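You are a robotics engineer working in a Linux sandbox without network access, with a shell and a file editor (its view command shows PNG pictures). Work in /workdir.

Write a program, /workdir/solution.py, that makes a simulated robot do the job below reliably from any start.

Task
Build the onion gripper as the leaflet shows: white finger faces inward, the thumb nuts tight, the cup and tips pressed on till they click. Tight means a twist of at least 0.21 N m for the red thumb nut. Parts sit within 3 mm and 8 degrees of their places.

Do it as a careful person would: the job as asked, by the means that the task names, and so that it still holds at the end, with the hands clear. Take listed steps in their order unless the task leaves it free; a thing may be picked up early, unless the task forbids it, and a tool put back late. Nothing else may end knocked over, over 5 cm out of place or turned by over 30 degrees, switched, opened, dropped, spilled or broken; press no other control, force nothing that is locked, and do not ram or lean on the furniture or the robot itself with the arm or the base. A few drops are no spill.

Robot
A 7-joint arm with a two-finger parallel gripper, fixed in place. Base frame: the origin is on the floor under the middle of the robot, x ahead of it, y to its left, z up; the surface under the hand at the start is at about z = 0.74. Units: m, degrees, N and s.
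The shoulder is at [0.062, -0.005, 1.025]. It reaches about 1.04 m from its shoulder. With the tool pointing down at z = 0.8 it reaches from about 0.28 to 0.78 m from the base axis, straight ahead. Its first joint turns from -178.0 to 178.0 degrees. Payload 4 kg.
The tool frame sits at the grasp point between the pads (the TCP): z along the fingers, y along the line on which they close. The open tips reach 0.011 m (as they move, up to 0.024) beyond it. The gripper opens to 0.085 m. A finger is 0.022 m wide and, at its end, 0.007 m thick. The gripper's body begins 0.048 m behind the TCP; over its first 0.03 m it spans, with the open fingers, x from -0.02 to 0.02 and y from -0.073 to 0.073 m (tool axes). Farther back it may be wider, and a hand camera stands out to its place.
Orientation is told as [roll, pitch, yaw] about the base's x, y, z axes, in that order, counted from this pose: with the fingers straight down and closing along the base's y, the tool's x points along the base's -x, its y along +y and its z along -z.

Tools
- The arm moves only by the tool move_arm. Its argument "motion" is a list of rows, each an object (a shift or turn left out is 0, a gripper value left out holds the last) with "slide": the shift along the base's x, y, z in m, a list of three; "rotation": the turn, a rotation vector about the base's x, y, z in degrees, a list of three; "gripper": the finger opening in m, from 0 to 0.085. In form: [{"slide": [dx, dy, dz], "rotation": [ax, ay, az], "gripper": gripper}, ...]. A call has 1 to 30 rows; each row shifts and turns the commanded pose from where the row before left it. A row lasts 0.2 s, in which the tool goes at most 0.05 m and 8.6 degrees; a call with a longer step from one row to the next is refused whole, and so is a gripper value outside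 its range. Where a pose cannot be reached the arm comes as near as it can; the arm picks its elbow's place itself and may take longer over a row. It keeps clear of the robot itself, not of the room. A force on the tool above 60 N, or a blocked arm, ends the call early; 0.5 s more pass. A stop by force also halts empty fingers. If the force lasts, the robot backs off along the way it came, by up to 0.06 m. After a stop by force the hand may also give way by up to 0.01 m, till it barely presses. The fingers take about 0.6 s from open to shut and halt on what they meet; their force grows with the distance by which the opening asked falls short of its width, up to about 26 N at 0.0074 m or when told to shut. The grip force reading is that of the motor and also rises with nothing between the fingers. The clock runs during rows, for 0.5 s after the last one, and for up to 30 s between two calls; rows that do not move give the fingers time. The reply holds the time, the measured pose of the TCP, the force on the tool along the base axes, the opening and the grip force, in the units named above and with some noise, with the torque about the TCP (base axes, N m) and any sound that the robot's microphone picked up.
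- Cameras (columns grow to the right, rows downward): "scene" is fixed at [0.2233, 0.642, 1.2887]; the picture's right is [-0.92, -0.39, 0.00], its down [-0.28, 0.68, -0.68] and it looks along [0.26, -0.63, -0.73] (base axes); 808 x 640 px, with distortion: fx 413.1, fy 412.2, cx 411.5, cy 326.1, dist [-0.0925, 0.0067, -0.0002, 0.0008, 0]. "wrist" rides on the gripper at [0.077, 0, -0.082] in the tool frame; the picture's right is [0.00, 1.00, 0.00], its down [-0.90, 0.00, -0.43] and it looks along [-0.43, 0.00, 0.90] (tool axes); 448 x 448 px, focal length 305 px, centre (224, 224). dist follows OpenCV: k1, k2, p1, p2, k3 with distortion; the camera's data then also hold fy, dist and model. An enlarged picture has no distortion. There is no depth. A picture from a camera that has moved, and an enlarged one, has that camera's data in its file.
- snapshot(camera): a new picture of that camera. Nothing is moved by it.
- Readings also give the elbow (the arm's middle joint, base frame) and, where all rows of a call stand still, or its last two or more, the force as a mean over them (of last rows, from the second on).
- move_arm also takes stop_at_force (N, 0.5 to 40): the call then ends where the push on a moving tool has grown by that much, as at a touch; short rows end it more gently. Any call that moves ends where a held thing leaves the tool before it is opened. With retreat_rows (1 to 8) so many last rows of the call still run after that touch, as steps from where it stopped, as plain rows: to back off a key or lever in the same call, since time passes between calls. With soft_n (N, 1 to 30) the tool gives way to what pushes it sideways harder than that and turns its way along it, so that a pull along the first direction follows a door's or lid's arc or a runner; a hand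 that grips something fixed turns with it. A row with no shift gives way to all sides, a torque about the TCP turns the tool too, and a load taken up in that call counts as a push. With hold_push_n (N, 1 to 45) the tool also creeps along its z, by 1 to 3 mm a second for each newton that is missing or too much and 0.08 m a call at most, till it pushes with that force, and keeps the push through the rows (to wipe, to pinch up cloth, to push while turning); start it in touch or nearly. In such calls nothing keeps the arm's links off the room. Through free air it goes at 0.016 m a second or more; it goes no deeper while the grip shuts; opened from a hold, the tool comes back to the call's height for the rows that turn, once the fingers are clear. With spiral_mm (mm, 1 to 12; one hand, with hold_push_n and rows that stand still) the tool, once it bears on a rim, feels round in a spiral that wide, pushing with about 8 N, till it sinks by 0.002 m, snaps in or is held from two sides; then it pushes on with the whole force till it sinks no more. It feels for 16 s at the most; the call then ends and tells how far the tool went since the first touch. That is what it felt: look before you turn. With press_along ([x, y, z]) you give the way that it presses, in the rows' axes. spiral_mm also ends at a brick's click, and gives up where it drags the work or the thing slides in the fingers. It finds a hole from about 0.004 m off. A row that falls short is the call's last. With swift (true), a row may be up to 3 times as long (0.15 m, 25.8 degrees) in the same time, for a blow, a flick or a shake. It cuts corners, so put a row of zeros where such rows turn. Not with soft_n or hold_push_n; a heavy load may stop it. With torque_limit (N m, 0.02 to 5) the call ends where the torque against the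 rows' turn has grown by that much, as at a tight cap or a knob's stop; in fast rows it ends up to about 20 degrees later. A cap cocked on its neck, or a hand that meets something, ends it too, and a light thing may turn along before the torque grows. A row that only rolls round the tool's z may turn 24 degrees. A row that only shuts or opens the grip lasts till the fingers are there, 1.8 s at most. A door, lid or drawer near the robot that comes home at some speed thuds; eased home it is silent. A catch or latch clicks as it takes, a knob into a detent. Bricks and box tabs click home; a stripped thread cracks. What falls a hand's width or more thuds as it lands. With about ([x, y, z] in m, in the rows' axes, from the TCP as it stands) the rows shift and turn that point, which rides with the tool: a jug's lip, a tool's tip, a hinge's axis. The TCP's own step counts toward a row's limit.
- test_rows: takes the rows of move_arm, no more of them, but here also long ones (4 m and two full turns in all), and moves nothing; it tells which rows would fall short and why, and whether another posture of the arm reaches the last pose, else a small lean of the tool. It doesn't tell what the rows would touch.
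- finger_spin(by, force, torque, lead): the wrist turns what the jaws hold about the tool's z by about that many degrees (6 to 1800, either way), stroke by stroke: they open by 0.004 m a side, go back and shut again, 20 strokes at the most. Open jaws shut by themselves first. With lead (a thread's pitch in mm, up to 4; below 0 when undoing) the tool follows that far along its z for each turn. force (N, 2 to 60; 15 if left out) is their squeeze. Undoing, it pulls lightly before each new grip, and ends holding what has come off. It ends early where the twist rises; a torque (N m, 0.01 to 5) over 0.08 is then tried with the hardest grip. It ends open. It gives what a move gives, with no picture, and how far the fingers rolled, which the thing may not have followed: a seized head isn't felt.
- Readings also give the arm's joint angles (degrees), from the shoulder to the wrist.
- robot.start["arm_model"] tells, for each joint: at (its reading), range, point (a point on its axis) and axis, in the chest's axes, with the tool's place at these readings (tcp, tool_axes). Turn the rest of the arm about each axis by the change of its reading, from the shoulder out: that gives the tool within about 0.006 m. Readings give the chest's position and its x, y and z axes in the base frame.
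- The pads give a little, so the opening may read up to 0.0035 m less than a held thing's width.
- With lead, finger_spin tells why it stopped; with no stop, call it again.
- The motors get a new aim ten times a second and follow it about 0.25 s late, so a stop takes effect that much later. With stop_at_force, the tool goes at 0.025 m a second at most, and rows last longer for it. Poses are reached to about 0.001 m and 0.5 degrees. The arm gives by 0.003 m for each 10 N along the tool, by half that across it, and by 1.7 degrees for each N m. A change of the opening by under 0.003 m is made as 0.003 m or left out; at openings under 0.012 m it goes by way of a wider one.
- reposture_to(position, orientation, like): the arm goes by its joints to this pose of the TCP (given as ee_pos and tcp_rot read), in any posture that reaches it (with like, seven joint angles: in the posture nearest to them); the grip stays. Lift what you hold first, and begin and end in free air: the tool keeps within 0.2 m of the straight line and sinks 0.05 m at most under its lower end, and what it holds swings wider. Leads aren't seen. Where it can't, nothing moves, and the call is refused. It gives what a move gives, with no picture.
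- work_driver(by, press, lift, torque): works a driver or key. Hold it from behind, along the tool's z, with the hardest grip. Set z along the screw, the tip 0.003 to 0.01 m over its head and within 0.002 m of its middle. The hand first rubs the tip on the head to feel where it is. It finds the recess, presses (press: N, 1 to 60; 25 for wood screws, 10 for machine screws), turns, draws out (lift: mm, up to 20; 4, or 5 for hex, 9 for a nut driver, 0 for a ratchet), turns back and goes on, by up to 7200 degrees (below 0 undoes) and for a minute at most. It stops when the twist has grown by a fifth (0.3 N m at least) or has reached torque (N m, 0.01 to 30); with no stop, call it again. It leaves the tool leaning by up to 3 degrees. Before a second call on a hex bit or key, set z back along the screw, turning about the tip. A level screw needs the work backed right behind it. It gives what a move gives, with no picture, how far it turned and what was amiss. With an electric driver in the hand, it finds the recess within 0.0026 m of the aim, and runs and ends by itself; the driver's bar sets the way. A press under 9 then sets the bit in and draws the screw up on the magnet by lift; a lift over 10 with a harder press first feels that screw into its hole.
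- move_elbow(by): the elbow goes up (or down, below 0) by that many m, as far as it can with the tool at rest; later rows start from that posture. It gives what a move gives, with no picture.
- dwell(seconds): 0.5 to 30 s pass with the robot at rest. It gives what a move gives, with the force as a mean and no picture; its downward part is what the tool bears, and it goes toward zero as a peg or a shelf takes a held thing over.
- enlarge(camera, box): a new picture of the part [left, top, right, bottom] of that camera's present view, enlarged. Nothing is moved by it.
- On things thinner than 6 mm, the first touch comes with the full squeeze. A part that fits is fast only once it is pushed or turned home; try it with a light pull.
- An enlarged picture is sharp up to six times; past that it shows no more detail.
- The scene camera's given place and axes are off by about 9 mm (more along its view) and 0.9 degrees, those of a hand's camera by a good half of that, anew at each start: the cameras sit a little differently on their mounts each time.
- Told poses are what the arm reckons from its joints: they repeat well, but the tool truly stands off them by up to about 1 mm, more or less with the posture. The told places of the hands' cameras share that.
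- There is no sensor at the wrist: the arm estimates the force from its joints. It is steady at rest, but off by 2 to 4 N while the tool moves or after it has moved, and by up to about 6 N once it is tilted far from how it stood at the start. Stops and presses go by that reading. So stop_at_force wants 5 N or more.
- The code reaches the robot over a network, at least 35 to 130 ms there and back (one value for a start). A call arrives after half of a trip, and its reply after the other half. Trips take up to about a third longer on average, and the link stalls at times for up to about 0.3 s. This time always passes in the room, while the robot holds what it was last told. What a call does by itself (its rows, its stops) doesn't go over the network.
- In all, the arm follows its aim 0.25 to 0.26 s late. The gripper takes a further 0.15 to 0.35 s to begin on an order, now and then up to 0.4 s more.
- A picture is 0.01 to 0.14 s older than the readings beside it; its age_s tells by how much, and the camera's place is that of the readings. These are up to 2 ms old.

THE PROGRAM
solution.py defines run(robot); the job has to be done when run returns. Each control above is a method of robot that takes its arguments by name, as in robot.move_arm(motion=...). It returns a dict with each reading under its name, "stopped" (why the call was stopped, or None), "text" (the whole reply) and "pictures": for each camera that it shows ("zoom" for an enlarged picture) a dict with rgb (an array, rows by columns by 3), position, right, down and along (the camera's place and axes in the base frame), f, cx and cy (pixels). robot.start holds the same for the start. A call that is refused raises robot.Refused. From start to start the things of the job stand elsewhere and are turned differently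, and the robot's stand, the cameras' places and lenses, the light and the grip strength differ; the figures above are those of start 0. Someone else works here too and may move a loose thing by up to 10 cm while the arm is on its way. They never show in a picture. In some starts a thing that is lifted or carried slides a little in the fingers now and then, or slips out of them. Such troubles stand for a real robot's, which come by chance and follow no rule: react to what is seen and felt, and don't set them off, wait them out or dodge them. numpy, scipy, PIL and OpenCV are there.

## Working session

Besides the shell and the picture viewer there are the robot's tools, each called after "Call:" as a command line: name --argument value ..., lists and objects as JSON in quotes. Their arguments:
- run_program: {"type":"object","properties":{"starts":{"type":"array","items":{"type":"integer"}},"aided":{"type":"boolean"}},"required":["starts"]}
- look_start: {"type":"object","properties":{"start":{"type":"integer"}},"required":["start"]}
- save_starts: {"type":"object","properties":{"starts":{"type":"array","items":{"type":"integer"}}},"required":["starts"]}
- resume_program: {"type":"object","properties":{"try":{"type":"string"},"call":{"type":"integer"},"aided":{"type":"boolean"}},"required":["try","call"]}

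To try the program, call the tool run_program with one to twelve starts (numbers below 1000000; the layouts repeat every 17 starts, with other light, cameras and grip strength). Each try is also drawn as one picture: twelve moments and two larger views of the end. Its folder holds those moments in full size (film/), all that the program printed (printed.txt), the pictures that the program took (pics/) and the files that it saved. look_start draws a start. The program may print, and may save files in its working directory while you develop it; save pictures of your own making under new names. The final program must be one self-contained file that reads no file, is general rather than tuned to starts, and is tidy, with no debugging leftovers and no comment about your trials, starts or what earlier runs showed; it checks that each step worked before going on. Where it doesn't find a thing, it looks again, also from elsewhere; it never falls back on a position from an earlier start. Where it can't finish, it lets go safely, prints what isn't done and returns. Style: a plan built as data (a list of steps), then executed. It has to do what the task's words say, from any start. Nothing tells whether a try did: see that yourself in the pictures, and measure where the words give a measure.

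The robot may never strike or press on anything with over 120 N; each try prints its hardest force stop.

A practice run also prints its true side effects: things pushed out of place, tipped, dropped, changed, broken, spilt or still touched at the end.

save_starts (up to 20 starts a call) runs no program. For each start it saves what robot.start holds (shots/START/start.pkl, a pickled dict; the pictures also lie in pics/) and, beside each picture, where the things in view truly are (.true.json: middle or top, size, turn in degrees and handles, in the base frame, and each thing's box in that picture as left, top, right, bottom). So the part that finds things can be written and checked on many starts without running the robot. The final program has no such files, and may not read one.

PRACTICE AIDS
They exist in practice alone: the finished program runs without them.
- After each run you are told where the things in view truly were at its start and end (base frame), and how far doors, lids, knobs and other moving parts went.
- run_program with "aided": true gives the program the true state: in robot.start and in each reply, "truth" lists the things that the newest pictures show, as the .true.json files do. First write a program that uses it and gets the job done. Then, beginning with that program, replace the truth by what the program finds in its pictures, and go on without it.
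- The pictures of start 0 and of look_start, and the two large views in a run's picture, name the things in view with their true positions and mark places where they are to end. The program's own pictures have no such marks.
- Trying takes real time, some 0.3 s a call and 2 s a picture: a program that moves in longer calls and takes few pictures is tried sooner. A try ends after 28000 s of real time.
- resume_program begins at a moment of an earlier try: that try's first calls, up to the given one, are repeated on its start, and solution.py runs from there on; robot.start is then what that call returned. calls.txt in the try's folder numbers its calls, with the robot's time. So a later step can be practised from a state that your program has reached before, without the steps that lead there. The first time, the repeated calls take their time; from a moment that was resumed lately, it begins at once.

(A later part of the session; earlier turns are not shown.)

```bash
cd /workdir; cat dev/f_bench.py
```

```text
# ---------------------------------------------------------------- what is known of the bench

def solids_of(things):
    return [carry(thing.pose, solid) for thing in things for solid in thing.kind.shape.solids]


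def among(thing, others):
    """Whether a part of that kind is at the same place among the others."""
    return any(other.kind is thing.kind and apart(other.pose, thing.pose) < 0.005 for other in others)


class Bench:
    """Looks at the bench with the hand's camera and keeps what it has found."""

    def __init__(self, robot, arm):
        self.robot, self.arm = robot, arm
        self.mount, self.balance = np.eye(4), np.ones(3)
        self.table = 0.74
        self.palm = None
        self.loose = []               # parts still to be fitted
        self.places = []              # where parts have been taken from
        self.fitted = []              # parts on the palm, with poses in its frame

    def view_of(self, picture, past_held):
        """The picture as a view, without what the gripper's fingers and the held part hide."""
        view = View(picture, self.mount, self.balance)
        view.tool = view.told @ inverse(CAMERA)
        solids = gripper_solids(self.arm.opening)[:8] + solids_of([self.arm.held] if self.arm.held and past_held else [])
        return view.behind([carry(view.tool, solid) for solid in solids])

    def snapshot(self):
        return self.view_of(self.robot.snapshot(camera='wrist')['pictures']['wrist'], True)

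    def zoom(self, points, margin, past_held=True):
        """An enlarged view of the points, with a margin in mm."""
        local = carry(inverse(self.arm.tool @ CAMERA @ self.mount), points)
        pixels = 305 * local[:, :2] / local[:, 2:] + 224
        low, high = pixels.min(0), pixels.max(0)
        half = np.clip((high - low).max() / 2 + margin * MM * 305 / local[:, 2].min(), 38, 224)
        middle = np.clip((low + high) / 2, half, 448 - half)
        box = [int(v) for v in (*(middle - half), *(middle + half))]
        return self.view_of(self.robot.enlarge(camera='wrist', box=box)['pictures']['zoom'], past_held)

    def close_up(self, kind, pose, margin=8, past_held=True):
        """An enlarged view of a part that is expected at the pose."""
        points = np.vstack(kind.shape.solids)
        points[:, 2] = np.maximum(points[:, 2], kind.shape.above * MM)
        return self.zoom(carry(pose, points), margin, past_held)

    def go_above(self, point, aside=0.0, back=0.03):
        """Brings the camera over a point, looking down from a height at which the hand clears the leaflet.

        Near the robot it looks at a slant from farther out, so that the arm need not fold up.
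        """
        eye = np.array([*point[:2], self.table + 0.4])
        if self.palm is not None:
            away = (eye - self.palm[:3, 3]) * [1, 1, 0]
            eye -= away * max(0.0, 1 - 0.38 / max(np.linalg.norm(away), 0.01))
        direction = bearing(eye - SHOULDER)
        tool = hand((0, 0, 0), direction + 180, CAMERA_LEAN)
        tool[:3, 3] = eye + aside * heading(direction + 90) - back * heading(direction) - (tool @ CAMERA)[:3, 3]
        foot, cramped = frame((*eye[:2], self.table)), max(0.0, 0.35 - wrist_of(tool) @ heading(direction))
        tool = foot @ frame(rotation=turn(*min(100 * cramped, 25) * heading(direction + 90))) @ inverse(foot) @ tool
        self.arm.travel(within_reach(tool), self.carry_height(), None if self.arm.held else WIDE_OPEN)

    def look_down(self, point, radius, aside=0.0):
        """A view of the bench round a point."""
        self.go_above(point, aside)
        return self.zoom(circle(radius / MM, 0) + [*point[:2], self.table], 25)

    def views_round(self, kind, pose):
        """Enlarged views of a part from three sides."""
        views = []
        for aside, back in ((0.14, 0.0), (0.0, 0.14), (-0.14, 0.0)):
            self.go_above(Thing(kind, pose).middle(), aside, back)
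            views.append(self.close_up(kind, pose, 16).behind(self.screens(pose)))
        return views

    def assembly(self):
        return [Thing(thing.kind, self.palm @ thing.pose) for thing in self.fitted]

    def obstacles(self, with_palm=True):
        studs = [Thing(STUD, self.palm @ standing(x * MM, y * MM, 0)) for x, y in CORNERS]
        return self.loose + self.assembly() + ([Thing(PALM, self.palm)] + studs if with_palm else [])

    def carry_height(self, kind=None):
        """The TCP's height at which the hand passes over everything, with the part that it holds or will hold."""
        arm = self.arm
        tallest = max([self.table + TRAY_FLOOR + FINGER.height * MM]
                      + [thing.points()[:, 2].max() for thing in self.loose + self.assembly()])
        hang = -(arm.held.points() @ arm.tool[2, :3]).min() if arm.held else 0
        return tallest + max(hang, tip_reach(0) + (max(kind.tips, 5) if kind else 5) * MM) + 0.022

    def screens(self, pose):
        """The tall parts that may hide something at the pose."""
        eye = (self.arm.tool @ CAMERA)[:2, 3]
        return solids_of(thing for thing in self.loose + self.assembly()
                         if thing.kind in (FINGER, STEM, CUP, TIP) and apart(thing.pose, pose) > 0.01
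                         and lean_of(thing.pose) < 45
                         and np.linalg.norm(thing.pose[:2, 3] - eye) < np.linalg.norm(pose[:2, 3] - eye) + 0.01)

    def known(self, kind):
        return [thing for thing in self.loose if thing.kind is kind]

    def missing(self, kind):
        return kind.count - sum(thing.kind is kind for thing in self.fitted)

    def level_of(self, kind):
        return self.table + (RAIL_TOP if kind is PLATE else TRAY_FLOOR)

    def over_palm(self, point):
        return np.abs(carry(inverse(self.palm), point)[:2]).max() < 0.08

    def stands(self, thing):
        """Whether the part stands upright on the tray or the table, as it was laid out."""
        return lean_of(thing.pose) < 1 and abs(thing.pose[2, 3] - self.level_of(thing.kind)) < 0.0075

    def surface_at(self, point):
        """The height of the tray, the plate or the palm at the point."""
        layer = self.top_layer()
        tops = [thing.pose[2, 3] + thing.kind.height * MM
                for thing in [Thing(layer.kind, self.palm @ layer.pose)] + self.known(PLATE)
                if np.abs(carry(inverse(thing.pose), point)[:2]).max() < 0.075]
        return max(tops, default=self.table + TRAY_FLOOR)

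    def refresh(self, view, centre, radius):
        """Brings the list of the standing parts near the centre up to date."""
        def in_plain_view(thing):
            return (np.linalg.norm(thing.pose[:2, 3] - centre) < radius - 0.005
                    and view.shows(view.project(thing.points())).all())

        for kind in filter(self.missing, KINDS):
            hints = [old.pose[:2, 3] for old in self.known(kind) if self.stands(old) and in_plain_view(old)]
            found = [thing for thing in seek(view, kind, self.level_of(kind), centre, radius, hints)
                     if not self.over_palm(thing.pose[:3, 3])]
            kept = [old for old in self.known(kind) if old.studied and (not self.stands(old) or among(old, found))]
            found = kept + [new for new in found if clearance(new.middle()[None], kept) > 0.005]
            self.loose = found + [old for old in self.loose if old.kind is not kind or not (
                old in kept or in_plain_view(old) or any(apart(old.pose, new.pose) < 0.015 for new in found))]

    def glance(self, place, radius=0.22):
        """Looks for standing parts from two sides, so that drawings of them drop out; returns the last view."""
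        before = self.loose
        self.refresh(self.look_down(place, radius, 0.05), place, radius)
        first, view = self.loose, self.look_down(place, radius, -0.05)
        self.refresh(view, place, radius)
        self.loose = [thing for thing in self.loose if among(thing, before) or (thing not in first and among(thing, first))]
        return view

    def survey(self, place, kind, radius=0.16):
        """Looks anew at all that stands or lies round a place where something has happened to a part of that kind."""
        self.loose = before = [thing for thing in self.loose
                               if self.stands(thing) or np.linalg.norm(thing.middle()[:2] - place) > radius - 0.02]
        view = self.glance(place, radius)
        disturbed = {kind} | {old.kind for old in before if not among(old, self.loose)}
        self.loose = [thing for thing in self.loose if thing.kind not in disturbed - {SLEEVE} or among(thing, before)]
        for sort in sorted(KINDS, key=lambda sort: sort is not kind):
            blanks = []
            while (len(self.known(sort)) < self.missing(sort) and len(blanks) < 3
                   and (sort in disturbed or sort.shape.colour in HUES)):
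                others = [thing for thing in self.loose + self.assembly() if thing.kind is not PLATE or sort is SLEEVE]
                guesses = self.guesses(view.behind(solids_of(others + blanks)), sort, place, radius)
                if not guesses:
                    break
                views = self.views_round(sort, guesses[0])
                pose, agreement = fit_lying(views, sort, guesses)
                thing = Thing(sort, pose, views)
                note('studied', sort.name, np.round(thing.middle() / MM, 1), 'lean', round(lean_of(pose)), round(bearing(pose[:3, 2])), round(agreement, 2))
                if agreement > 0.55 and clearance(thing.middle()[None], others) > 0:
                    self.loose.append(thing)
                else:
                    blanks.append(Thing(sort, guesses[0]))

    def guesses(self, view, kind, centre, radius):
        """Poses that a part may have at the place near the centre that looks most like it; the best first."""
        level = self.table + TRAY_FLOOR
        if kind is PLATE:
            return [pose for score, pose in plate_guesses(view, level, centre, radius) if score > 0.4]
        score, pose = lying_guesses(view, kind, level, centre, radius)[0]
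        note('guess', kind.name, round(score, 2), np.round(pose[:3, 3], 3))
        if score < (0.05 if kind is SLEEVE else 0.4):
            return []
        middle = Thing(kind, pose).middle()
        level = self.surface_at(middle)
        centre = view.on_level(view.project(middle), level + 0.012)[:2]
        return [pose for _, pose in lying_guesses(view, kind, level, centre, 0.012 + kind.height * MM / 5)]

    def find(self, kind):
        """The loose parts of a kind; if none is known, looks for standing ones, then for fallen ones."""
        for look in (self.glance, lambda place: self.survey(place, kind, 0.2)):
            for place in () if self.known(kind) else self.places_to_look(kind, self.level_of(kind)):
                look(place)
                note('looked for', kind.name, np.round(place, 3), [t.kind.name for t in self.loose])
                if self.known(kind):
                    break
        if not self.known(kind):
            raise Setback('no %s was found' % kind.name)
        return self.known(kind)

    def kit_area(self, *more):
        """The outline round the palm, all places where parts are or were, and some more points."""
        corners = carry(self.palm, oblong(150, 150, 0))
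        points = [point[:2] for point in (*corners, *self.places, *(thing.middle() for thing in self.loose), *more)]
        return cv2.convexHull(np.array(points, np.float32))[:, 0]

    def free_spots(self, near):
        """Spots among the kit where the picture shows a bare surface; the roomiest first."""
        view = self.look_down(near, 0.25)
        grey = cv2.GaussianBlur(view.rgb.mean(2), (0, 0), 1.2)
        bare = (cv2.morphologyEx(grey, cv2.MORPH_GRADIENT, np.ones((3, 3))) < 0.012 + 0.03 * grey) & (view.open > 0)
        room = cv2.distanceTransform(bare.astype(np.uint8), cv2.DIST_L2, 5)
        steps = np.arange(-0.24, 0.25, 0.02)
        spots = np.array([(near[0] + x, near[1] + y, self.table + TRAY_FLOOR) for x in steps for y in steps])
        spots = spots[depth_in(self.kit_area(), spots[:, :2]) > 0]
        rooms = view.sample(view.project(spots)[None], room)[0] / view.pixels_per_mm(spots[0])
        merit = np.minimum(rooms, 50) - 40 * np.linalg.norm(spots[:, :2] - near[:2], axis=1)
        return [spots[k] for k in np.argsort(-merit) if rooms[k] > 24 and not self.over_palm(spots[k])]

    def top_layer(self):
        """The palm or, once it is on, the plate, with its pose in the palm's frame."""
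        return next((thing for thing in self.fitted if thing.kind is PLATE), Thing(PALM, np.eye(4)))

    def fit_top_layer(self, view, palm, freedom, reaches, lift=0.0):
        """Fits the palm or the plate in a view, past the parts that stand out of it."""
        layer = self.top_layer()
        guess = shifted(palm @ layer.pose, z=lift)
        floor = guess[2, 3] + layer.kind.height * MM
        solids = solids_of(Thing(thing.kind, palm @ thing.pose) for thing in self.fitted if thing.kind is not PLATE)
        solids = [np.maximum(solid, [-9, -9, floor]) for solid in solids if solid[:, 2].max() > floor]
        looks = [layer.kind.shape] + ([PALM_LIT] if layer.kind is PALM else [])
        return best_of(fit([view.behind(solids)], shape, guess, freedom, reaches) for shape in looks)

    def locate_palm(self, view, near, radius, freedom):
        """The palm's pose within the radius of that one, and the agreement."""
        layer, fits = self.top_layer(), []
        for guess in [near @ layer.pose] + square_guesses(view, layer.kind, near @ layer.pose, radius):
            fits.append(self.fit_top_layer(view, guess @ inverse(layer.pose), freedom, (8, 4, 2, 1)))
            if fits[-1][1] > 0.85:
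                break
        pose, agreement = best_of(fits)
        return pose @ inverse(layer.pose), agreement

    def track_palm(self):
        """Brings the palm's pose up to date from where the hand is, or seeks it anew; tells by how much it changed."""
        pose, agreement = self.fit_top_layer(self.snapshot(), self.palm, [5, 5, 1, 0, 0, 3], (4, 2, 1))
        palm = pose @ inverse(self.top_layer().pose)
        note('palm', np.round((palm[:3, 3] - self.palm[:3, 3]) / MM, 2), round(yaw_of(palm) - yaw_of(self.palm), 2), round(agreement, 2))
        if agreement < 0.55:
            self.find_palm()
            return np.inf
        change, self.palm = apart(palm, self.palm), standing(*palm[:2, 3], self.table, yaw_of(palm))
        return change

    def places_to_look(self, kind, level):
        """Where the scene camera shows something like that part, and in between, places all round."""
        middle = (self.arm.tool if self.palm is None else self.palm)[:2, 3].copy()
        step = 0.2 if self.palm is None else 0.3
        ring = [middle + step * heading(bearing(middle) + angle)[:2] for angle in (90, -90, 45, -45, 135, -135, 0)]
        tried = []
        for fallback in ring + [middle]:
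            view = View(self.robot.snapshot(camera='scene')['pictures']['scene'])
            hints = [place for place in likely_places(view, kind, level, middle, 0.6) if place[0] > 0]
            for place in hints[:kind.count + 1] + [fallback]:
                if 0.3 < np.linalg.norm(place) < 1.05 and all(np.linalg.norm(place - old) > 0.1 for old in tried):
                    tried.append(place)
                    yield place

    def palm_near(self, place):
        """Looks for the palm round the place, and once more from straight above it; tells whether it is there."""
        first = self.palm is None
        freedom = [10, 10, 20, 1, 1, 5] if first else [10, 10, 1, 0, 0, 5]
        for _ in range(2):
            view = self.look_down(place, 0.22)
            if first:
                bright = view.rgb.mean(2) > np.percentile(view.rgb.mean(2), 80)
                pale = view.rgb[bright & (likeness(view.rgb, 'white') > 0.9)]
                self.balance = self.balance * (pale.mean() / pale.mean(0) if len(pale) else 1)
            near = standing(*place, self.table, 0 if first else yaw_of(self.palm))
            palm, agreement = self.locate_palm(view, near, 0.22, freedom)
            note('palm near', np.round(palm[:3, 3], 4), round(yaw_of(palm), 1), round(agreement, 2))
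            place = palm[:2, 3]
            if agreement > 0.7:
                self.palm = standing(*place, palm[2, 3] if first else self.table, yaw_of(palm))
                return True
            if agreement < 0.3:
                break
        return False

    def find_palm(self):
        if self.palm is not None and self.palm_near(self.palm[:2, 3]):
            return
        layer = self.top_layer()
        if not any(map(self.palm_near, self.places_to_look(layer.kind, self.table + layer.pose[2, 3]))):
            raise Setback('the palm was not found')

    def calibrate(self):
        """Finds how the camera sits on the hand, from views of the palm, and the table's height, by a touch."""
        direction = bearing(self.palm[:3, 3] - SHOULDER)
        sights = []
        for wind, lean, distance, aside in ((180, 0, 0.21, 0.06), (180, 0, 0.21, -0.06), (90, 0, 0.3, 0),
                                            (90, 0, 0.19, 0), (270, 0, 0.21, -0.05), (270, 0, 0.21, 0.05)):
            tool = hand((0, 0, 0), direction + wind, lean)
            target = carry(tool @ CAMERA, [aside, -0.25 * distance, distance])
            tool[:3, 3] = carry(self.palm, [0, 0, PALM.height * MM]) - target
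            self.arm.travel(within_reach(tool), self.table + 0.145)
            view = self.snapshot()
            pose, agreement = self.locate_palm(view, self.palm, 0.04, [20, 20, 20, 2, 2, 3])
            if agreement > 0.6:
                sights.append((view, find_edges(view, PALM.shape, pose, 1.0)))
        if len(sights) < 4:
            raise Setback('the palm was not seen well enough to check the camera')
        self.solve_mount(sights)
        spot = min(carry(self.palm, fourfold(np.array([28, 28, PALM.height]) * MM)), key=np.linalg.norm)
        above = hand(spot + [0, 0, tip_reach(0) + 0.016], direction + 180)
        self.arm.travel(above, self.table + 0.13, 0.0)
        if self.arm.move(shifted(above, z=-0.04), 0.002, stop_at_force=7):
            raise Setback('the palm was not felt')
        self.table = self.palm[2, 3] = self.arm.tool[2, 3] - tip_reach(0) - PALM.height * MM
        self.solve_mount(sights)
        self.arm.travel(shifted(above, z=0.08), self.table, WIDE_OPEN)
        if self.track_palm() > 0.004:
            raise Setback('the palm has been moved')

    def solve_mount(self, sights):
        def poses(values):
            return nudged(np.eye(4), values[:6]), nudged(self.palm, [*values[6:8], 0, 0, 0, values[8]])

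        def residuals(values):
            mount, palm = poses(values)
            gaps = [soften(misfit(view, edges, palm, view.told @ mount), 0.4) for view, edges in sights]
            return np.concatenate(gaps + [values / [2, 2, 2, 0.3, 0.3, 0.3, 30, 30, 10]])

        self.mount, self.palm = poses(least_squares(residuals, np.zeros(9), x_scale=1.0).x)
```

```bash
cd /workdir; sed -n 1,330p dev/h_build.py
```

```text
# ---------------------------------------------------------------- the work

@dataclass
class Step:
    name: str
    method: str
    kind: Kind
    seat: np.ndarray              # the part's pose after the step, in the palm's frame
    entry: float = 0              # how far above the seat it meets its hole or its pin, in mm
    pin: Thing = None             # what it goes onto, if that stands out of the plate


THREAD = 6                        # a nut's thread starts this many mm above its seat; its pitch is 1 mm
NUT_ROOM = 0.034                  # the opening between two strokes
TIGHT = 0.21                      # N m
TRIES = 6                         # for each step


def room_opening(kind):
    return (kind.width + (9 if kind is PLATE else 14)) * MM


def hand_points(kind):
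    return surface_points(gripper_solids(room_opening(kind)))


def is_tight(twists):
    """Whether the twists read at each step of 5 degrees show a tight nut, with room for the readings' noise.

    Either the twist is far above what is asked, or it was above that and the hand has turned on by 60 degrees.
    A weak grip slips over the nut's ribs then, with the most twist that it can give.
    """
    earlier = [np.mean(twists[k:k + 3]) for k in range(len(twists) - 14)]
    return sum(twists[-3:]) / 3 > TIGHT + 0.17 or max(earlier, default=0) > TIGHT + 0.03


class Builder:
    """Takes the parts one by one and fits them."""

    def __init__(self, robot):
        self.arm = Arm(robot)
        self.bench = Bench(robot, self.arm)
        self.setbacks = (Setback, robot.Refused)
        self.source = None            # where the held part was taken
        self.tried = []               # the grips tried in this step
        self.drawn = False            # whether the plate has been drawn along its rails

    # ------------------------------------------------------------ taking a part

    def retry_cost(self, tool):
        """Makes a grip dearer if one like it has been tried at that place."""
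        return 30 * sum(apart(tool, old) < 0.02 and abs(wrap(hand_yaw(tool) - hand_yaw(old), 180)) < 40
                        for old in self.tried)

    def seat_tool(self, step, grip, points):
        """The best pose of the tool for putting a part that is held so on its seat, and its cost."""
        seat = self.bench.palm @ step.seat
        yaws = [0] if step.kind is FINGER else range(0, 360, step.kind.period or 15)
        others = [] if step.kind is PLATE else self.bench.obstacles(with_palm=False)
        tools = [seat @ standing(0, 0, 0, yaw) @ grip for yaw in yaws]
        costs = [awkwardness(tool, self.bench.carry_height(step.kind), points, others) for tool in tools]
        return tools[int(np.argmin(costs))], min(costs)

    def choose_grip(self, step, near=None):
        """The upright part and the grip that are the easiest to take and to put in place; rather one near that pose."""
        bench, kind = self.bench, step.kind
        things = [thing for thing in bench.known(kind) if kind is PLATE or bench.stands(thing)]
        height, points = bench.carry_height(kind), hand_points(kind)
        least, choice = np.inf, None
        for tilt_cost, group in grips(kind):
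            placing = {}
            for thing in things if tilt_cost < least else ():
                others = [other for other in bench.obstacles() if other is not thing]
                detour = 15 if near is not None and apart(thing.pose, near) > 0.03 else 0
                for k, grip in enumerate(group):
                    tool = thing.pose @ grip
                    cost = tilt_cost + detour + self.retry_cost(tool) + awkwardness(tool, height, points, others)
                    if cost >= least:
                        continue
                    key = k if kind is FINGER else 0
                    if key not in placing:
                        placing[key] = self.seat_tool(step, grip, points)[1]
                    if cost + placing[key] < least:
                        least, choice = cost + placing[key], (thing, grip)
        return choice

    def fetch(self, step):
        """Takes a part of the step's kind; first stands up what has fallen, if it is needed or in the way."""
        bench = self.bench
        for _ in range(8):
            wanted = bench.find(step.kind)
            in_the_way = [thing for thing in bench.loose if bench.over_palm(thing.middle())]
            if step.kind is PLATE and not self.drawn and bench.stands(wanted[0]):
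                self.draw_nearer(wanted[0])
            choice = self.choose_grip(step)
            if choice and all(thing is choice[0] for thing in in_the_way):
                return self.take(step, *choice)
            self.stand_up(in_the_way or wanted)
        raise Setback('no %s could be stood up' % step.kind.name)

    def take(self, step, thing, grip):
        """Grips a part where it stands, and lifts it."""
        arm, bench, kind = self.arm, self.bench, step.kind
        height = bench.carry_height(kind)
        for _ in range(4):
            arm.travel(lifted(thing.pose @ grip, height), height, room_opening(kind))
            bench.refresh(bench.snapshot(), thing.pose[:2, 3], 0.11)
            choice = self.choose_grip(step, thing.pose)
            if not choice:
                raise Setback('the %s is no longer where it was seen' % kind.name)
            thing, grip = choice
            if (apart(lifted(thing.pose @ grip, height), arm.tool) < 0.02
                    and np.linalg.norm(turn_between(thing.pose @ grip, arm.tool)) < 35):
                break

        def drawn_back(distance):
            tool = thing.pose @ grip
            return tool @ frame((0, 0, -distance * MM)) if kind is PLATE else shifted(tool, z=distance * MM)

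        sights = []
        self.watch(thing, sights, 0.6)
        above = drawn_back(kind.height - kind.tips + 10)
        arm.must_follow(straight(arm.aim, lifted(above, arm.aim[2, 3])))
        arm.must_follow(straight(arm.aim, above, 0.02))
        self.watch(thing, sights, 0.45)
        earlier = sum(apart(thing.pose @ grip, old) < 0.02 for old in self.tried)
        self.tried.append(thing.pose @ grip)
        if kind is PLATE:
            for aside in (0, 0.7, -0.7):
                arm.settle(drawn_back(13) @ frame((aside * MM, 0, 0)), 0.35 * MM)
                short = self.descend(drawn_back(0) @ frame((aside * MM, 0, 0)))
                if short < (1 if bench.stands(thing) else 7):
                    break
            else:
                raise Setback('the hand met something beside the plate')
        else:
            over_rim = max(0, (TRAY_RIM - TRAY_FLOOR) / MM + 1.5 - kind.tips) if earlier else 0
            short = self.descend(drawn_back(over_rim + 1))
            if short > 4:
                raise Setback('the hand met something beside the %s' % kind.name)
            self.watch(thing, sights, 0.3)
            arm.settle(drawn_back(over_rim + (short and short + 2)), 0.5 * MM)
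        self.close_on(thing)
        pose = arm.held.pose
        if kind is not PLATE:
            pose[1, 3] = 0
        twist = hand_yaw(inverse(pose))
        arm.held.pose = pose @ standing(0, 0, 0, wrap(twist, 90) if kind.period else twist)
        self.source = arm.tool @ arm.held.pose
        if self.check_held(just_gripped=True) < 0.6 and earlier < 2:
            arm.held = None
            raise Setback('the %s is not gripped squarely' % kind.name)
        arm.must_follow(straight(arm.aim, shifted(arm.aim, z=0.015), 0.008))

    def descend(self, tool):
        """Goes down to the pose by feel; tells by how many mm it was stopped short."""
        if self.arm.move(tool, 0.004, stop_at_force=7):
            return 0.0
        note('descent stopped', np.round(offset(tool, self.arm.tool), 2))
        return max(0.0, self.arm.tool[2, 3] - tool[2, 3]) / MM

    def close_on(self, thing):
        arm, bench = self.arm, self.bench
        width = arm.grip(0.0)
        note('gripped', thing.kind.name, width, arm.reply['finger_force'], 'lean', round(tilt_of(arm.tool), 1))
        bench.loose.remove(thing)
        bench.places.append(thing.middle())
        if width < 0.5 * thing.kind.width * MM:
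            raise Setback('the %s was missed' % thing.kind.name)
        arm.held, self.source = Thing(thing.kind, inverse(arm.tool) @ thing.pose), thing.pose

    def draw_nearer(self, plate):
        """If the plate lies too far off, hooks the shut fingers into a window and draws it along its rails."""
        arm, bench = self.arm, self.bench
        if any(reachable(shifted(plate.pose @ plate_grip(yaw, 0, 4), z=0.035)) for yaw in range(0, 360, 90)):
            return
        row = np.mean([nut.pose[:3, 3] for nut in bench.find(NUT)], 0)
        way = 90 * round(bearing(carry(inverse(plate.pose), row)) / 90)
        if heading(yaw_of(plate.pose) + way) @ (SHOULDER - plate.pose[:3, 3]) < 0:
            way += 180
        hook = standing(0, 0, 0, way) @ hand((0.054, 0, 0.001), 0, 25) @ frame((0.011, 0, -tip_reach(0)))
        arm.travel(shifted(plate.pose @ hook, z=0.07), bench.carry_height(), WIDE_OPEN)
        self.watch(plate, [], 0.6)
        arm.grip(0.0)
        arm.settle(shifted(plate.pose @ hook, z=0.012))
        pull = heading(yaw_of(plate.pose) + way)
        self.drawn = self.descend(plate.pose @ hook) < 2
        if self.drawn:
            arm.move(shifted(arm.aim, *(0.055 * pull)), 0.005, stop_at_force=15)
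        arm.move(arm.aim @ frame((0, 0, -0.03)), 0.01)
        bench.glance(plate.pose[:2, 3])
        note('drawn', self.drawn, bench.find(PLATE)[0].pose[:3, 3])

    def watch(self, thing, sights, least):
        """Takes one more close view of a part that stands still, and fits its pose to all of them."""
        kind = thing.kind
        view = self.bench.close_up(kind, thing.pose).behind(self.bench.screens(thing.pose))
        freedom = np.array([5, 5, 2, 0, 0, 10 if kind.period else 0])
        pose, agreement = fit([view], kind.shape, thing.pose, freedom, (4, 2, 0.8))
        if agreement < (min(least, 0.4) if thing.studied else least):
            note('watch', 'ABCD'[len(sights)], kind.name, 'agreement', round(agreement, 2))
            self.bench.loose.remove(thing)
            raise Setback('the %s does not stand as it seemed to' % kind.name)
        sights.append((view, find_edges(view, kind.shape, pose, 0.6)))
        thing.pose = solve_pose(sights, thing.pose, freedom * [1, 1, 1 if len(sights) > 1 else 0, 1, 1, 1])
        note('watch', 'ABCD'[len(sights) - 1], kind.name, np.round(thing.pose[:3, 3] / MM, 1), round(yaw_of(thing.pose), 1), 'single', np.round((pose[:3, 3] - thing.pose[:3, 3]) / MM, 1), round(agreement, 2))

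    def check_held(self, just_gripped=False):
        """Looks how the part sits in the hand, and returns the agreement.

        The grip may have shifted it sideways, and carrying downwards.
        """
        held = self.arm.held
        kind = held.kind
        view = self.bench.close_up(kind, self.arm.tool @ held.pose, past_held=False)
        guess = view.tool @ held.pose
        closing = np.abs(held.pose[1, :2]) > 0.7
        sideways, down = (2, 0) if just_gripped else (0.4, 5)
        freedom = [*np.where(closing, 0.3, sideways), down, *np.where(closing, down / 5, 0), 1.5 if kind.period else 0]
        if kind is PLATE:
            freedom = [2, 2, 3, 3, 3, 1]
        pose, agreement = fit([view], kind.shape, guess, freedom, (4, 2, 0.8))
        note('held', kind.name, np.round(offset(guess, pose), 2), round(agreement, 2), self.arm.opening)
        if agreement < 0.75 and not just_gripped:
            guesses = [shifted(guess, z=-slide * MM) for slide in np.arange(5, kind.height - kind.tips - 2, 5)]
            slid, better = best_fit([view], kind.shape, guesses, freedom, (4, 2, 0.8))
            note('   slid', np.round(offset(guess, slid), 2), round(better, 2))
            if better > agreement + 0.1:
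                pose, agreement = slid, better
        if agreement > 0.5:
            held.pose = inverse(view.tool) @ pose
        elif not just_gripped:
            raise Setback('the %s has shifted in the hand' % kind.name)
        return agreement

    # ------------------------------------------------------------ parts that have fallen

    def plan_move(self, thing, spots, margin):
        """The cheapest way to take a part and set it down on one of the spots: the move and the part's last pose."""
        bench, kind = self.bench, thing.kind
        points = hand_points(kind)
        others = [other for other in bench.obstacles() if other is not thing]
        area = bench.kit_area(np.zeros(2), thing.middle())

        def has_room(tool, least):
            if not (reachable(tool) and reachable(shifted(tool, z=0.035)) and 60 < winding(tool) < 300
                    and depth_in(area, (wrist_of(tool) + SHOULDER)[None, :2])[0] > -0.03):
                return False
            placed = carry(tool, points)
            return placed[points[:, 2] < -0.03, 2].min() > bench.table + 0.02 and clearance(placed, others) > least

        def can_go_on(pose):
            return lean_of(pose) < 45 or any(has_room(move.tool, 0.006) for move in turning_moves(Thing(kind, pose))[:6]
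                                             if move.turns)

        hopeless = set()
        for move in sorted(turning_moves(thing), key=lambda move: move.cost + self.retry_cost(move.tool) / 10):
            end = tuple(np.round((move.rest @ inverse(move.held))[2, :3], 1)) + (round(move.rest[2, 2], 1),)
            if end in hopeless or not has_room(move.tool, margin):
                continue
            for spot in spots:
                poses = [standing(*spot, yaw) @ move.rest for yaw in range(0, 360, 15)]
                for pose in sorted(poses, key=lambda pose: abs(winding(pose @ inverse(move.held)) - 180)):
                    if has_room(pose @ inverse(move.held), 0.006) and can_go_on(pose):
                        return move, pose
            hopeless.add(end)
        return None

    def plan_among(self, things):
        """A move for one of these parts or for a neighbour that may hem them in; at a pinch, one that grazes others."""
        def distance(point):
            return min(np.linalg.norm(point - thing.middle()) for thing in things)

        bench = self.bench
        spots = bench.free_spots(things[0].middle())
        aside = sorted(spots, key=lambda spot: -min(distance(spot), 0.12))
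        near = [thing for thing in bench.loose if thing.kind is not PLATE and distance(thing.middle()) < 0.12
                and (thing in things or not thing.studied or not bench.stands(thing))]
        for margin in (0.002, -0.002):
            for thing in sorted(near, key=lambda thing: distance(thing.middle())):
                plan = self.plan_move(thing, (spots if thing in things else aside)[:30], margin)
                if plan:
                    return thing, *plan
        raise Setback('there is no way to take the part')

    def stand_up(self, things):
        """Sets one of these parts, or a neighbour, down on a free spot: upright, or a step nearer to that."""
        arm, bench = self.arm, self.bench
        thing, move, pose = self.plan_among(things)
        kind = thing.kind
        note('stand up', kind.name, np.round(thing.middle(), 3), 'lean', round(lean_of(thing.pose)), 'cost', round(move.cost, 1), 'hold', round(move.hold, 1), 'tool', round(tilt_of(move.tool)), round(winding(move.tool)), '->', np.round(pose[:3, 3], 3), round(lean_of(pose)), round(tilt_of(pose @ inverse(move.held))), round(winding(pose @ inverse(move.held))))
        height = bench.carry_height(kind) + 0.02
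        self.tried.append(move.tool)
        above = shifted(move.tool, z=max(0.02, thing.points()[:, 2].max() + 0.025 - move.tool[2, 3]))
        arm.travel(above, height, room_opening(kind))
        arm.settle(above)
        middle = thing.middle()
        views = [*thing.studied, bench.close_up(kind, thing.pose)]
        thing.pose = fit(views, kind.shape, thing.pose, [3, 3, 3, 3, 3, 0])[0]
        note('refit', np.round((thing.middle() - middle) / MM, 1))
        tool = shifted(move.tool, *(thing.middle() - middle))
        arm.settle(shifted(tool, z=above[2, 3] - tool[2, 3]))
        if self.descend(tool) > move.hold:
            raise Setback('the hand met something beside the %s' % kind.name)
        self.close_on(thing)
        arm.must_follow(straight(arm.aim, shifted(arm.aim, z=0.04), 0.008))
        self.put_down(pose, height)
        bench.survey(pose[:2, 3], kind)

    def put_down(self, pose, height):
        """Carries the held part to the pose, sets it down by feel and lets it go."""
        arm = self.arm
        tool = pose @ inverse(arm.held.pose)
        arm.travel(shifted(tool, z=0.02), height)
        arm.move(shifted(tool, z=-0.015), 0.002, stop_at_force=7)
        self.let_go()

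    # ------------------------------------------------------------ fitting a part

    def sight_pin(self, step):
        """How far the pin that the part goes onto stands from where it is expected."""
        kind, guess = step.pin.kind, self.bench.palm @ step.pin.pose
        view = self.bench.close_up(kind, guess).behind(self.bench.screens(guess))
        guesses = [nudged(guess, [x, y, 0, 0, 0, 0]) for x, y in ((0, 0), (2, 0), (-2, 0), (0, 2), (0, -2))]
        pose, agreement = best_fit([view], kind.shape, guesses, [1.5, 1.5, 0, 0, 0, 2 if kind.period else 0], (2, 1, 0.6))
        note('pin', np.round((pose[:3, 3] - guess[:3, 3]) / MM, 2), round(agreement, 2))
        return pose[:3, 3] - guess[:3, 3] if agreement > 0.5 else None

    def bring(self, step):
```

```bash
cd /workdir; sed -n 331,640p dev/h_build.py; cat dev/sol_dev.py; cat dev/build.py
```

```text
        """Fetches a part and brings it to just above where it enters; returns the part's pose at the seat."""
        arm, bench, kind = self.arm, self.bench, step.kind
        self.fetch(step)
        height = bench.carry_height(kind)

        def above(distance):
            return shifted(bench.palm @ seat @ inverse(arm.held.pose), z=distance * MM)

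        for _ in range(4):
            tool, cost = self.seat_tool(step, inverse(arm.held.pose), hand_points(kind))
            if cost == np.inf:
                raise Setback('the %s cannot be put in place as it is held' % kind.name)
            seat = inverse(bench.palm) @ standing(*(bench.palm @ step.seat)[:3, 3], yaw_of(tool @ arm.held.pose))
            arm.travel(lifted(tool @ frame((0, -0.12 if kind is PLATE else 0, 0)), height), height)
            if bench.track_palm() > 0.01:
                continue
            hover = above(step.entry + 12 + max(kind.tips, 0) / 5) @ frame((0, 0, -0.022 if step.pin else 0))
            arm.must_follow(straight(arm.aim, lifted(hover, arm.aim[2, 3])))
            arm.must_follow(straight(arm.aim, hover, 0.02) + [hover])
            self.check_held()
            shift = self.sight_pin(step) if step.pin else None
            if shift is not None:
                seat = inverse(bench.palm) @ shifted(bench.palm @ seat, *shift)
            elif kind is not PLATE and bench.track_palm() > 0.004:
                continue
            arm.settle(above(step.entry + 3))
            note('settled', np.round((arm.tool[:3, 3] - above(0)[:3, 3]) / MM, 2), np.round(turn_between(above(0), arm.tool), 2))
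            return bench.palm @ seat
        raise Setback('the place for the %s was not seen well' % kind.name)

    def gap_to(self, seat):
        """How far the held part is above the seat, in mm."""
        return ((self.arm.tool @ self.arm.held.pose)[2, 3] - seat[2, 3]) / MM

    def lower(self, seat, gap):
        """Lowers the held part till it rests at that many mm above the seat."""
        arm = self.arm
        arm.move(shifted(arm.aim, z=(gap - 3 - self.gap_to(seat)) * MM), 0.002, stop_at_force=7)
        note('down', np.round(((arm.tool @ arm.held.pose)[:3, 3] - seat[:3, 3]) / MM, 2), arm.force, bool(arm.stopped))
        for width in (2, 4):
            if self.gap_to(seat) < gap + 3:
                return
            arm.feel_in(8, width)
            note('felt', np.round(((arm.tool @ arm.held.pose)[:3, 3] - seat[:3, 3]) / MM, 2), arm.force, arm.stopped)
        if self.gap_to(seat) > gap + 3:
            raise Setback('the %s did not go in' % arm.held.kind.name)

    def let_go(self):
        arm = self.arm
        kind, arm.held = arm.held.kind, None
        arm.grip(room_opening(kind) - (3 * MM if kind is PLATE else 0))
        arm.must_follow(straight(arm.aim, within_reach(shifted(arm.aim, z=(kind.height - kind.tips + 12) * MM)), 0.01))

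    def sits(self, kind, seat):
        """Looks whether the part sits on its seat; in doubt, from three sides."""
        bench = self.bench

        def shown_by(views, aside, least):
            freedom = [aside, aside, 3, 0, 0, 5 if kind.period else 0]
            pose, agreement = fit(views, kind.shape, seat, freedom, (2 + 2 * aside, 3, 1.5, 0.8))
            note('confirm', kind.name, np.round((inverse(seat) @ pose)[:3, 3] / MM, 2), round(yaw_of(inverse(seat) @ pose), 1), round(agreement, 2))
            return agreement > least and abs(pose[2, 3] - seat[2, 3]) < 0.003 and apart(pose, seat) < 0.005

        return (shown_by([bench.close_up(kind, seat).behind(bench.screens(seat))], 0.5, 0.6)
                or shown_by(bench.views_round(kind, seat), 2, 0.5))

    def set_down(self, step):
        """Lowers a part into its pocket or onto its stud."""
        seat = self.bring(step)
        self.lower(seat, 0)
        self.let_go()
        if not self.sits(step.kind, seat):
            raise Setback('the %s does not sit in its place' % step.kind.name)
        self.bench.fitted.append(Thing(step.kind, inverse(self.bench.palm) @ seat))

    def slide_on(self, step):
        """Threads the plate onto the fingers as far as the hand can go with it, and lets it slide on."""
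        arm = self.arm
        seat = self.bring(step)
        for gap in (50, 44):
            arm.move(shifted(seat @ inverse(arm.held.pose), z=gap * MM), 0.002, stop_at_force=7)
            note('lowered', round(self.gap_to(seat), 1), arm.force, arm.stopped)
            if self.gap_to(seat) > gap + 2:
                raise Setback('the plate did not go over the fingers')
            self.check_held()
        self.let_go()
        arm.must_follow(straight(arm.aim, within_reach(shifted(arm.aim, z=0.03))))
        self.bench.fitted.append(Thing(PLATE, inverse(self.bench.palm) @ seat))

    def bed_down(self, step):
        """Looks whether the plate lies on the sleeves; if it has caught, rubs it down at its highest corner."""
        arm, bench = self.arm, self.bench
        layer = bench.top_layer()
        seat = bench.palm @ layer.pose
        for attempt in range(4):
            view = bench.look_down(seat[:2, 3], 0.11) if attempt else bench.snapshot()
            pose, agreement = best_of(bench.fit_top_layer(view, bench.palm, [3, 3, 10, 3, 3, 2], (6, 3, 1.5, 0.8), gap)
                                      for gap in (0, 0.009, 0.018, 0.03))
            note('confirm plate', np.round(offset(seat, pose), 2), round(agreement, 2))
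            spots = carry(pose, fourfold(np.array([40, 40, PLATE.height]) * MM))
            if agreement > 0.6 and spots[:, 2].max() < seat[2, 3] + (PLATE.height + 4) * MM:
                layer.pose = inverse(bench.palm) @ standing(*pose[:2, 3], seat[2, 3], yaw_of(pose))
                return
            highest = spots[np.argsort(-spots[:, 2])[(attempt - 1) % 2]]
            if attempt and agreement > 0.5 and self.touch(highest, seat[2, 3] + PLATE.height * MM):
                arm.follow([shifted(arm.aim, *(0.002 * heading(angle))) for angle in range(0, 720, 45)], hold_push_n=8)
        raise Setback('the plate does not lie on the sleeves')

    def touch(self, point, lowest):
        """Sets the shut fingers on a point that may give way down to the lowest height; tells whether they met it."""
        arm, bench = self.arm, self.bench
        points, others = surface_points(gripper_solids(0)), bench.obstacles(with_palm=False)
        tools = [hand((*point[:2], lowest + 0.006), yaw, lean) @ frame((0, 0, -tip_reach(0)))
                 for lean in (0, 6, 12) for yaw in range(0, 360, 15)]
        tool = min(tools, key=lambda tool: tilt_of(tool) + awkwardness(tool, bench.carry_height(), points, others))
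        arm.travel(shifted(tool, z=point[2] - lowest + 0.008), bench.carry_height(), 0.0)
        return not arm.move(shifted(tool, z=-0.016), 0.002, stop_at_force=7)

    def stroke_for(self, seat):
        """The tool's pose on the seated nut from which the longest clockwise stroke begins, and its angle."""
        points = surface_points(gripper_solids(NUT_ROOM))
        others = self.bench.obstacles(with_palm=False)
        others = [thing for thing in others if apart(thing.pose, seat) > 0.01]
        direction = bearing(seat[:3, 3] - SHOULDER)
        for lean in (0, 4, 7, 10):
            tools = [standing(*seat[:3, 3], direction + wind) @ shifted(grip_on(NUT, 0, lean), z=0.0055)
                     for wind in range(45, 316, 15)]
            best, run = (0, None), 0
            for tool in tools:
                run = run + 1 if reachable(tool) and clearance(carry(tool, points), others) > 0.001 else 0
                best = max(best, (run - 1, tool), key=lambda stroke: stroke[0])
            if best[0] >= 6 or (lean == 10 and best[0] >= 3):
                return best[1], best[0] // 3 * 45
        raise Setback('there is no room to turn the nut')

    def turn_down(self, step):
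        """Turns the nut that sits on its stud down, stroke by stroke, till it is tight."""
        arm, bench = self.arm, self.bench
        nut = min((thing for thing in bench.fitted if thing.kind is NUT), key=lambda nut: apart(nut.pose, step.seat))
        nut.pose[2, 3] = step.seat[2, 3]
        seat = bench.palm @ nut.pose
        first, angle = self.stroke_for(seat)
        centre = seat[:3, 3] if tilt_of(first) > 1 else None
        note('stroke', angle, tilt_of(first), winding(first))
        arm.travel(shifted(first, z=(THREAD + 16) * MM), bench.carry_height(), NUT_ROOM)
        if self.descend(shifted(first, z=(THREAD - 2) * MM)) > 2:
            raise Setback('the hand met something beside the nut')

        def go_back():
            start = shifted(first, z=max(0, THREAD - 2 - turned / 360) * MM)
            arm.grip(NUT_ROOM)
            arm.twist(winding(start) - winding(arm.aim), centre)
            arm.settle(start, 0.6 * MM)

        def grip_anew():
            go_back()
            if arm.grip(0.0) < 0.02:
                raise Setback('the nut is not on its stud')

        def twist_after_a_step():
            arm.twist(-5, centre)
            return arm.reply['moment'][2]

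        turned, free_run = 0, 360 * THREAD - 20
        while turned < free_run - 10:
            grip_anew()
            before, push = winding(arm.tool), {'hold_push_n': 4} if turned < 200 else {}
            arm.twist(-min(angle, free_run - turned), centre, torque_limit=0.4, **push)
            turned += max(before - winding(arm.tool), 10)
            note('turned', round(turned), np.round((arm.tool[:3, 3] - first[:3, 3]) / MM, 1), arm.opening, arm.force, arm.reply['moment'][2], (arm.stopped or '')[:20])
        go_back()
        tare = np.mean([twist_after_a_step() for _ in range(9)][1:])
        twists = []
        while not is_tight(twists):
            if len(twists) > 150:
                note('loose', np.round(twists, 2).tolist())
                raise Setback('the nut did not get tight')
            if len(twists) % (angle // 5) == 0:
                grip_anew()
            twists.append(twist_after_a_step() - tare)
        note('tighten', round(tare, 2), np.round(twists, 2).tolist(), arm.opening)
        arm.grip(NUT_ROOM)
        arm.must_follow(straight(arm.aim, shifted(arm.aim, z=0.022), 0.01))
        if not self.sits(NUT, seat):
            raise Setback('the nut is not down on the plate')

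    def push(self, depth):
        """Pushes down in short steps, till a click is heard, the force is high or the hand has sunk by that many mm."""
        arm = self.arm
        lowest = arm.tool[2, 3] - depth * MM
        for _ in range(15):
            if arm.clicked or arm.force[2] > 36 or arm.tool[2, 3] < lowest:
                break
            arm.move(shifted(arm.aim, z=-0.0025))
            note('push', arm.force[2], round((arm.tool[2, 3] - lowest) / MM - depth, 1), arm.clicked)
        arm.move(arm.tool)

    def press_on(self, step):
        """Sets the part on its nipple and presses it till it clicks, or till the pads slide on it."""
        arm = self.arm
        arm.clicked = False
        seat = self.bring(step)
        self.lower(seat, 1)
        self.push(self.gap_to(seat) + 3)
        self.let_go()
        if not (arm.clicked or self.sits(step.kind, seat)):
            raise Setback('the %s does not sit in its place' % step.kind.name)
        self.bench.fitted.append(Thing(step.kind, inverse(self.bench.palm) @ seat))

    def press_home(self, step):
        """If the part has not clicked yet, presses on its top with the shut fingers."""
        arm, bench = self.arm, self.bench
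        top = carry(bench.palm @ bench.fitted[-1].pose, [0, 0, step.kind.height * MM])
        if not arm.clicked and self.touch(top, top[2]):
            self.push(5)
            arm.must_follow(straight(arm.aim, within_reach(shifted(arm.aim, z=0.03)), 0.01))
        if not arm.clicked:
            raise Setback('the %s did not click' % step.kind.name)

    # ------------------------------------------------------------ running the plan

    def get_ready(self, step):
        self.bench = Bench(self.arm.robot, self.arm)
        self.bench.find_palm()
        self.bench.calibrate()

    def free_hand(self, kind):
        """Sets down what the hand holds where it was taken, opens it and lifts it clear."""
        arm, bench = self.arm, self.bench
        arm.aim = arm.tool.copy()
        if arm.held:
            self.put_down(self.source, bench.carry_height())
        elif 0.003 < arm.opening < room_opening(kind) - 0.008:
            arm.grip(arm.opening + 0.007)
        arm.move(lifted(arm.aim, bench.carry_height() + 0.03), 0.02)

    def recover(self, step):
        """After a setback: frees the hand and looks at all that is near; tells whether the step is done after all."""
        arm, bench, kind = self.arm, self.bench, step.kind
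        last, held = arm.tool[:3, 3] if arm.held_at is None else arm.held_at, arm.held
        self.free_hand(kind)
        if kind is PALM:
            return False
        if bench.over_palm(last):
            bench.find_palm()
            if not held and step.entry and self.sits(kind, bench.palm @ step.seat):
                bench.fitted.append(Thing(kind, step.seat.copy()))
                return True
        bench.survey(self.source[:2, 3] if held else last[:2], kind)
        return False

    def perform(self, step):
        """Does a step, with some more tries after a setback; tells whether it is done."""
        self.tried = []
        for attempt in range(TRIES):
            try:
                if not (attempt and self.recover(step)):
                    self.arm.held_at = None
                    getattr(self, step.method)(step)
                return True
            except self.setbacks as setback:
                note('SETBACK', step.name, setback, np.round(self.arm.tool[:3, 3], 3))
                print('%s: %s' % (step.name, setback))
        return False

    def stand_clear(self, kind):
        for _ in range(3):
            try:
                return self.free_hand(kind)
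            except self.setbacks as setback:
                print('letting go: %s' % setback)


# ---------------------------------------------------------------- the plan

def seat_at(x, y, z, yaw=0.0):
    return standing(x * MM, y * MM, z * MM, yaw)


def nut_steps(name, x, y):
    return [Step(name + ' on', 'set_down', NUT, seat_at(x, y, 56 + THREAD), 6, Thing(STUD, seat_at(x, y, 0))),
            Step(name + ' tight', 'turn_down', NUT, seat_at(x, y, 56))]


def push_fit_steps(name, kind, seat, entry, pin):
    return [Step(name + ' on', 'press_on', kind, seat, entry, pin), Step(name + ' clicked', 'press_home', kind, seat)]


POCKETS = [(50, 0, -90), (0, 50, 0), (-50, 0, 90), (0, -50, 180)]     # these yaws turn the white faces inward
PLAN = [
    Step('palm found', 'get_ready', PALM, seat_at(0, 0, 0)),
    Step('stem in', 'set_down', STEM, seat_at(0, 0, 24), 12),
    *(Step('sleeve %d on' % k, 'set_down', SLEEVE, seat_at(x, y, 36), 32) for k, (x, y) in enumerate(CORNERS, 1)),
    *(Step('finger %d in' % k, 'set_down', FINGER, seat_at(x, y, 24, yaw), 12)
      for k, (x, y, yaw) in enumerate(POCKETS, 1)),
    Step('plate on', 'slide_on', PLATE, seat_at(0, 0, 50), 69),
    Step('plate down', 'bed_down', PLATE, seat_at(0, 0, 50)),
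    *(step for k, (x, y) in enumerate(CORNERS[::2] + CORNERS[1::2], 1) for step in nut_steps('nut %d' % k, x, y)),
    *push_fit_steps('cup', CUP, seat_at(0, 0, 78), 8, Thing(STEM_TOP, seat_at(0, 0, 24))),
    *(step for k, (x, y, yaw) in enumerate(POCKETS, 1) for step in push_fit_steps(
        'tip %d' % k, TIP, seat_at(x, y, 109.5), 8.5, Thing(FINGER_TOP, seat_at(x, y, 24, yaw)))),
]


def run(robot):
    builder, left = Builder(robot), list(PLAN)
    while left and builder.perform(left[0]):
        left.pop(0)
    builder.stand_clear((left or PLAN)[0].kind)
    print('Not done: ' + ', '.join(step.name for step in left) if left else 'The onion gripper is built.')
import sys; sys.path.insert(0,'/workdir/dev')
from dbg import *
import traceback, os
S=load_all(*FILES)
from sol import *
def nut_yaw(robot,b,st):
    t=b.arm.reply.get('truth') or []
    c=[x for x in t if 'nut' in x['name'] and np.linalg.norm(np.array(x['centre'][:2])-(b.bench.palm@st.seat)[:2,3])<0.01]
    return c[0]['yaw'] if c else np.nan
def run(robot):
    t0=time.time(); c0=time.process_time()
    P=Proxy(robot); S.note=P.note
    b=Builder(P); k0=0; P.builder=b; hook_fits(S,P)
    cfg=eval(open('/workdir/dev/cfg.txt').read())
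    rec=b.recover
    def recover(step):
        save_state(S,b,P,k,'setback%d.pkl'%P.n); return rec(step)
    b.recover=recover
    try:
        if cfg.get('state'): k0=load_state(S,b,P,cfg['state']); k0=cfg.get('k0',k0)
        if cfg.get('hook'): exec(open(cfg['hook']).read(),dict(globals(),**locals()))
        for k in range(k0,min(len(PLAN),cfg.get('until',99))):
            if k: save_state(S,b,P,k,'state%02d.pkl'%k)
            st=PLAN[k]; P.note('=====',st.name)
            if st.method in cfg.get('skip',()): continue
            if st.method=='turn_down' and robot.start.get('truth') is not None: y0=nut_yaw(robot,b,st)
            if k==k0 and cfg.get('recover') and b.recover(st): continue
            if not b.perform(st): print('GAVE UP at',st.name); break
            if st.method=='turn_down' and robot.start.get('truth') is not None: P.note('TRUE past seat',(y0-nut_yaw(robot,b,st))%360)
            if k==0: P.note('mount',b.bench.palm[:3,3],yaw_of(b.bench.palm),np.round(b.bench.mount[:3,3]*1000,2),np.round(turn_between(np.eye(4),b.bench.mount),2))
        b.stand_clear(st.kind)
        save_state(S,b,P,k+1,'state%02d.pkl'%(k+1))
    except Exception:
        P.note(traceback.format_exc()); print(traceback.format_exc()[-300:])
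    print('real %.0f cpu %.0f'%(time.time()-t0,time.process_time()-c0))
import re,ast,sys
sys.path.insert(0,'/workdir/dev')
from dbg import FILES
parts=[open('/workdir/dev/'+n).read().strip('\n') for n in FILES]
src='\n\n\n'.join(parts)+'\n'
src=''.join(l for l in src.splitlines(True) if not l.lstrip().startswith('note('))
assert 'note(' not in src and 'DEV' not in src
tree=ast.parse(src)
open('/workdir/dev/final.py','w').write(src)
# unused names
names={}
for n in ast.walk(tree):
    if isinstance(n,ast.Name): names.setdefault(n.id,[0,0])[isinstance(n.ctx,ast.Load)]+=1
    elif isinstance(n,ast.Attribute): names.setdefault(n.attr,[0,0])[isinstance(n.ctx,ast.Load)]+=1
    elif isinstance(n,ast.FunctionDef): names.setdefault(n.name,[0,0])[0]+=1
    elif isinstance(n,ast.Constant) and isinstance(n.value,str): names.setdefault(n.value,[0,0])[1]+=1
print('never read:',[k for k,v in names.items() if v[0] and not v[1]])
for f in ast.walk(tree):
    if isinstance(f,ast.FunctionDef):
        st={n.id for n in ast.walk(f) if isinstance(n,ast.Name) and isinstance(n.ctx,ast.Store)}|{a.arg for a in f.args.args}
        ld={n.id for n in ast.walk(f) if isinstance(n,ast.Name) and isinstance(n.ctx,ast.Load)}
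        u=st-ld-{'_','self'}
        if u: print('unused in',f.name,u)
print(len(src.splitlines()),'lines; long:',[i+1 for i,l in enumerate(src.splitlines()) if len(l)>120])
```

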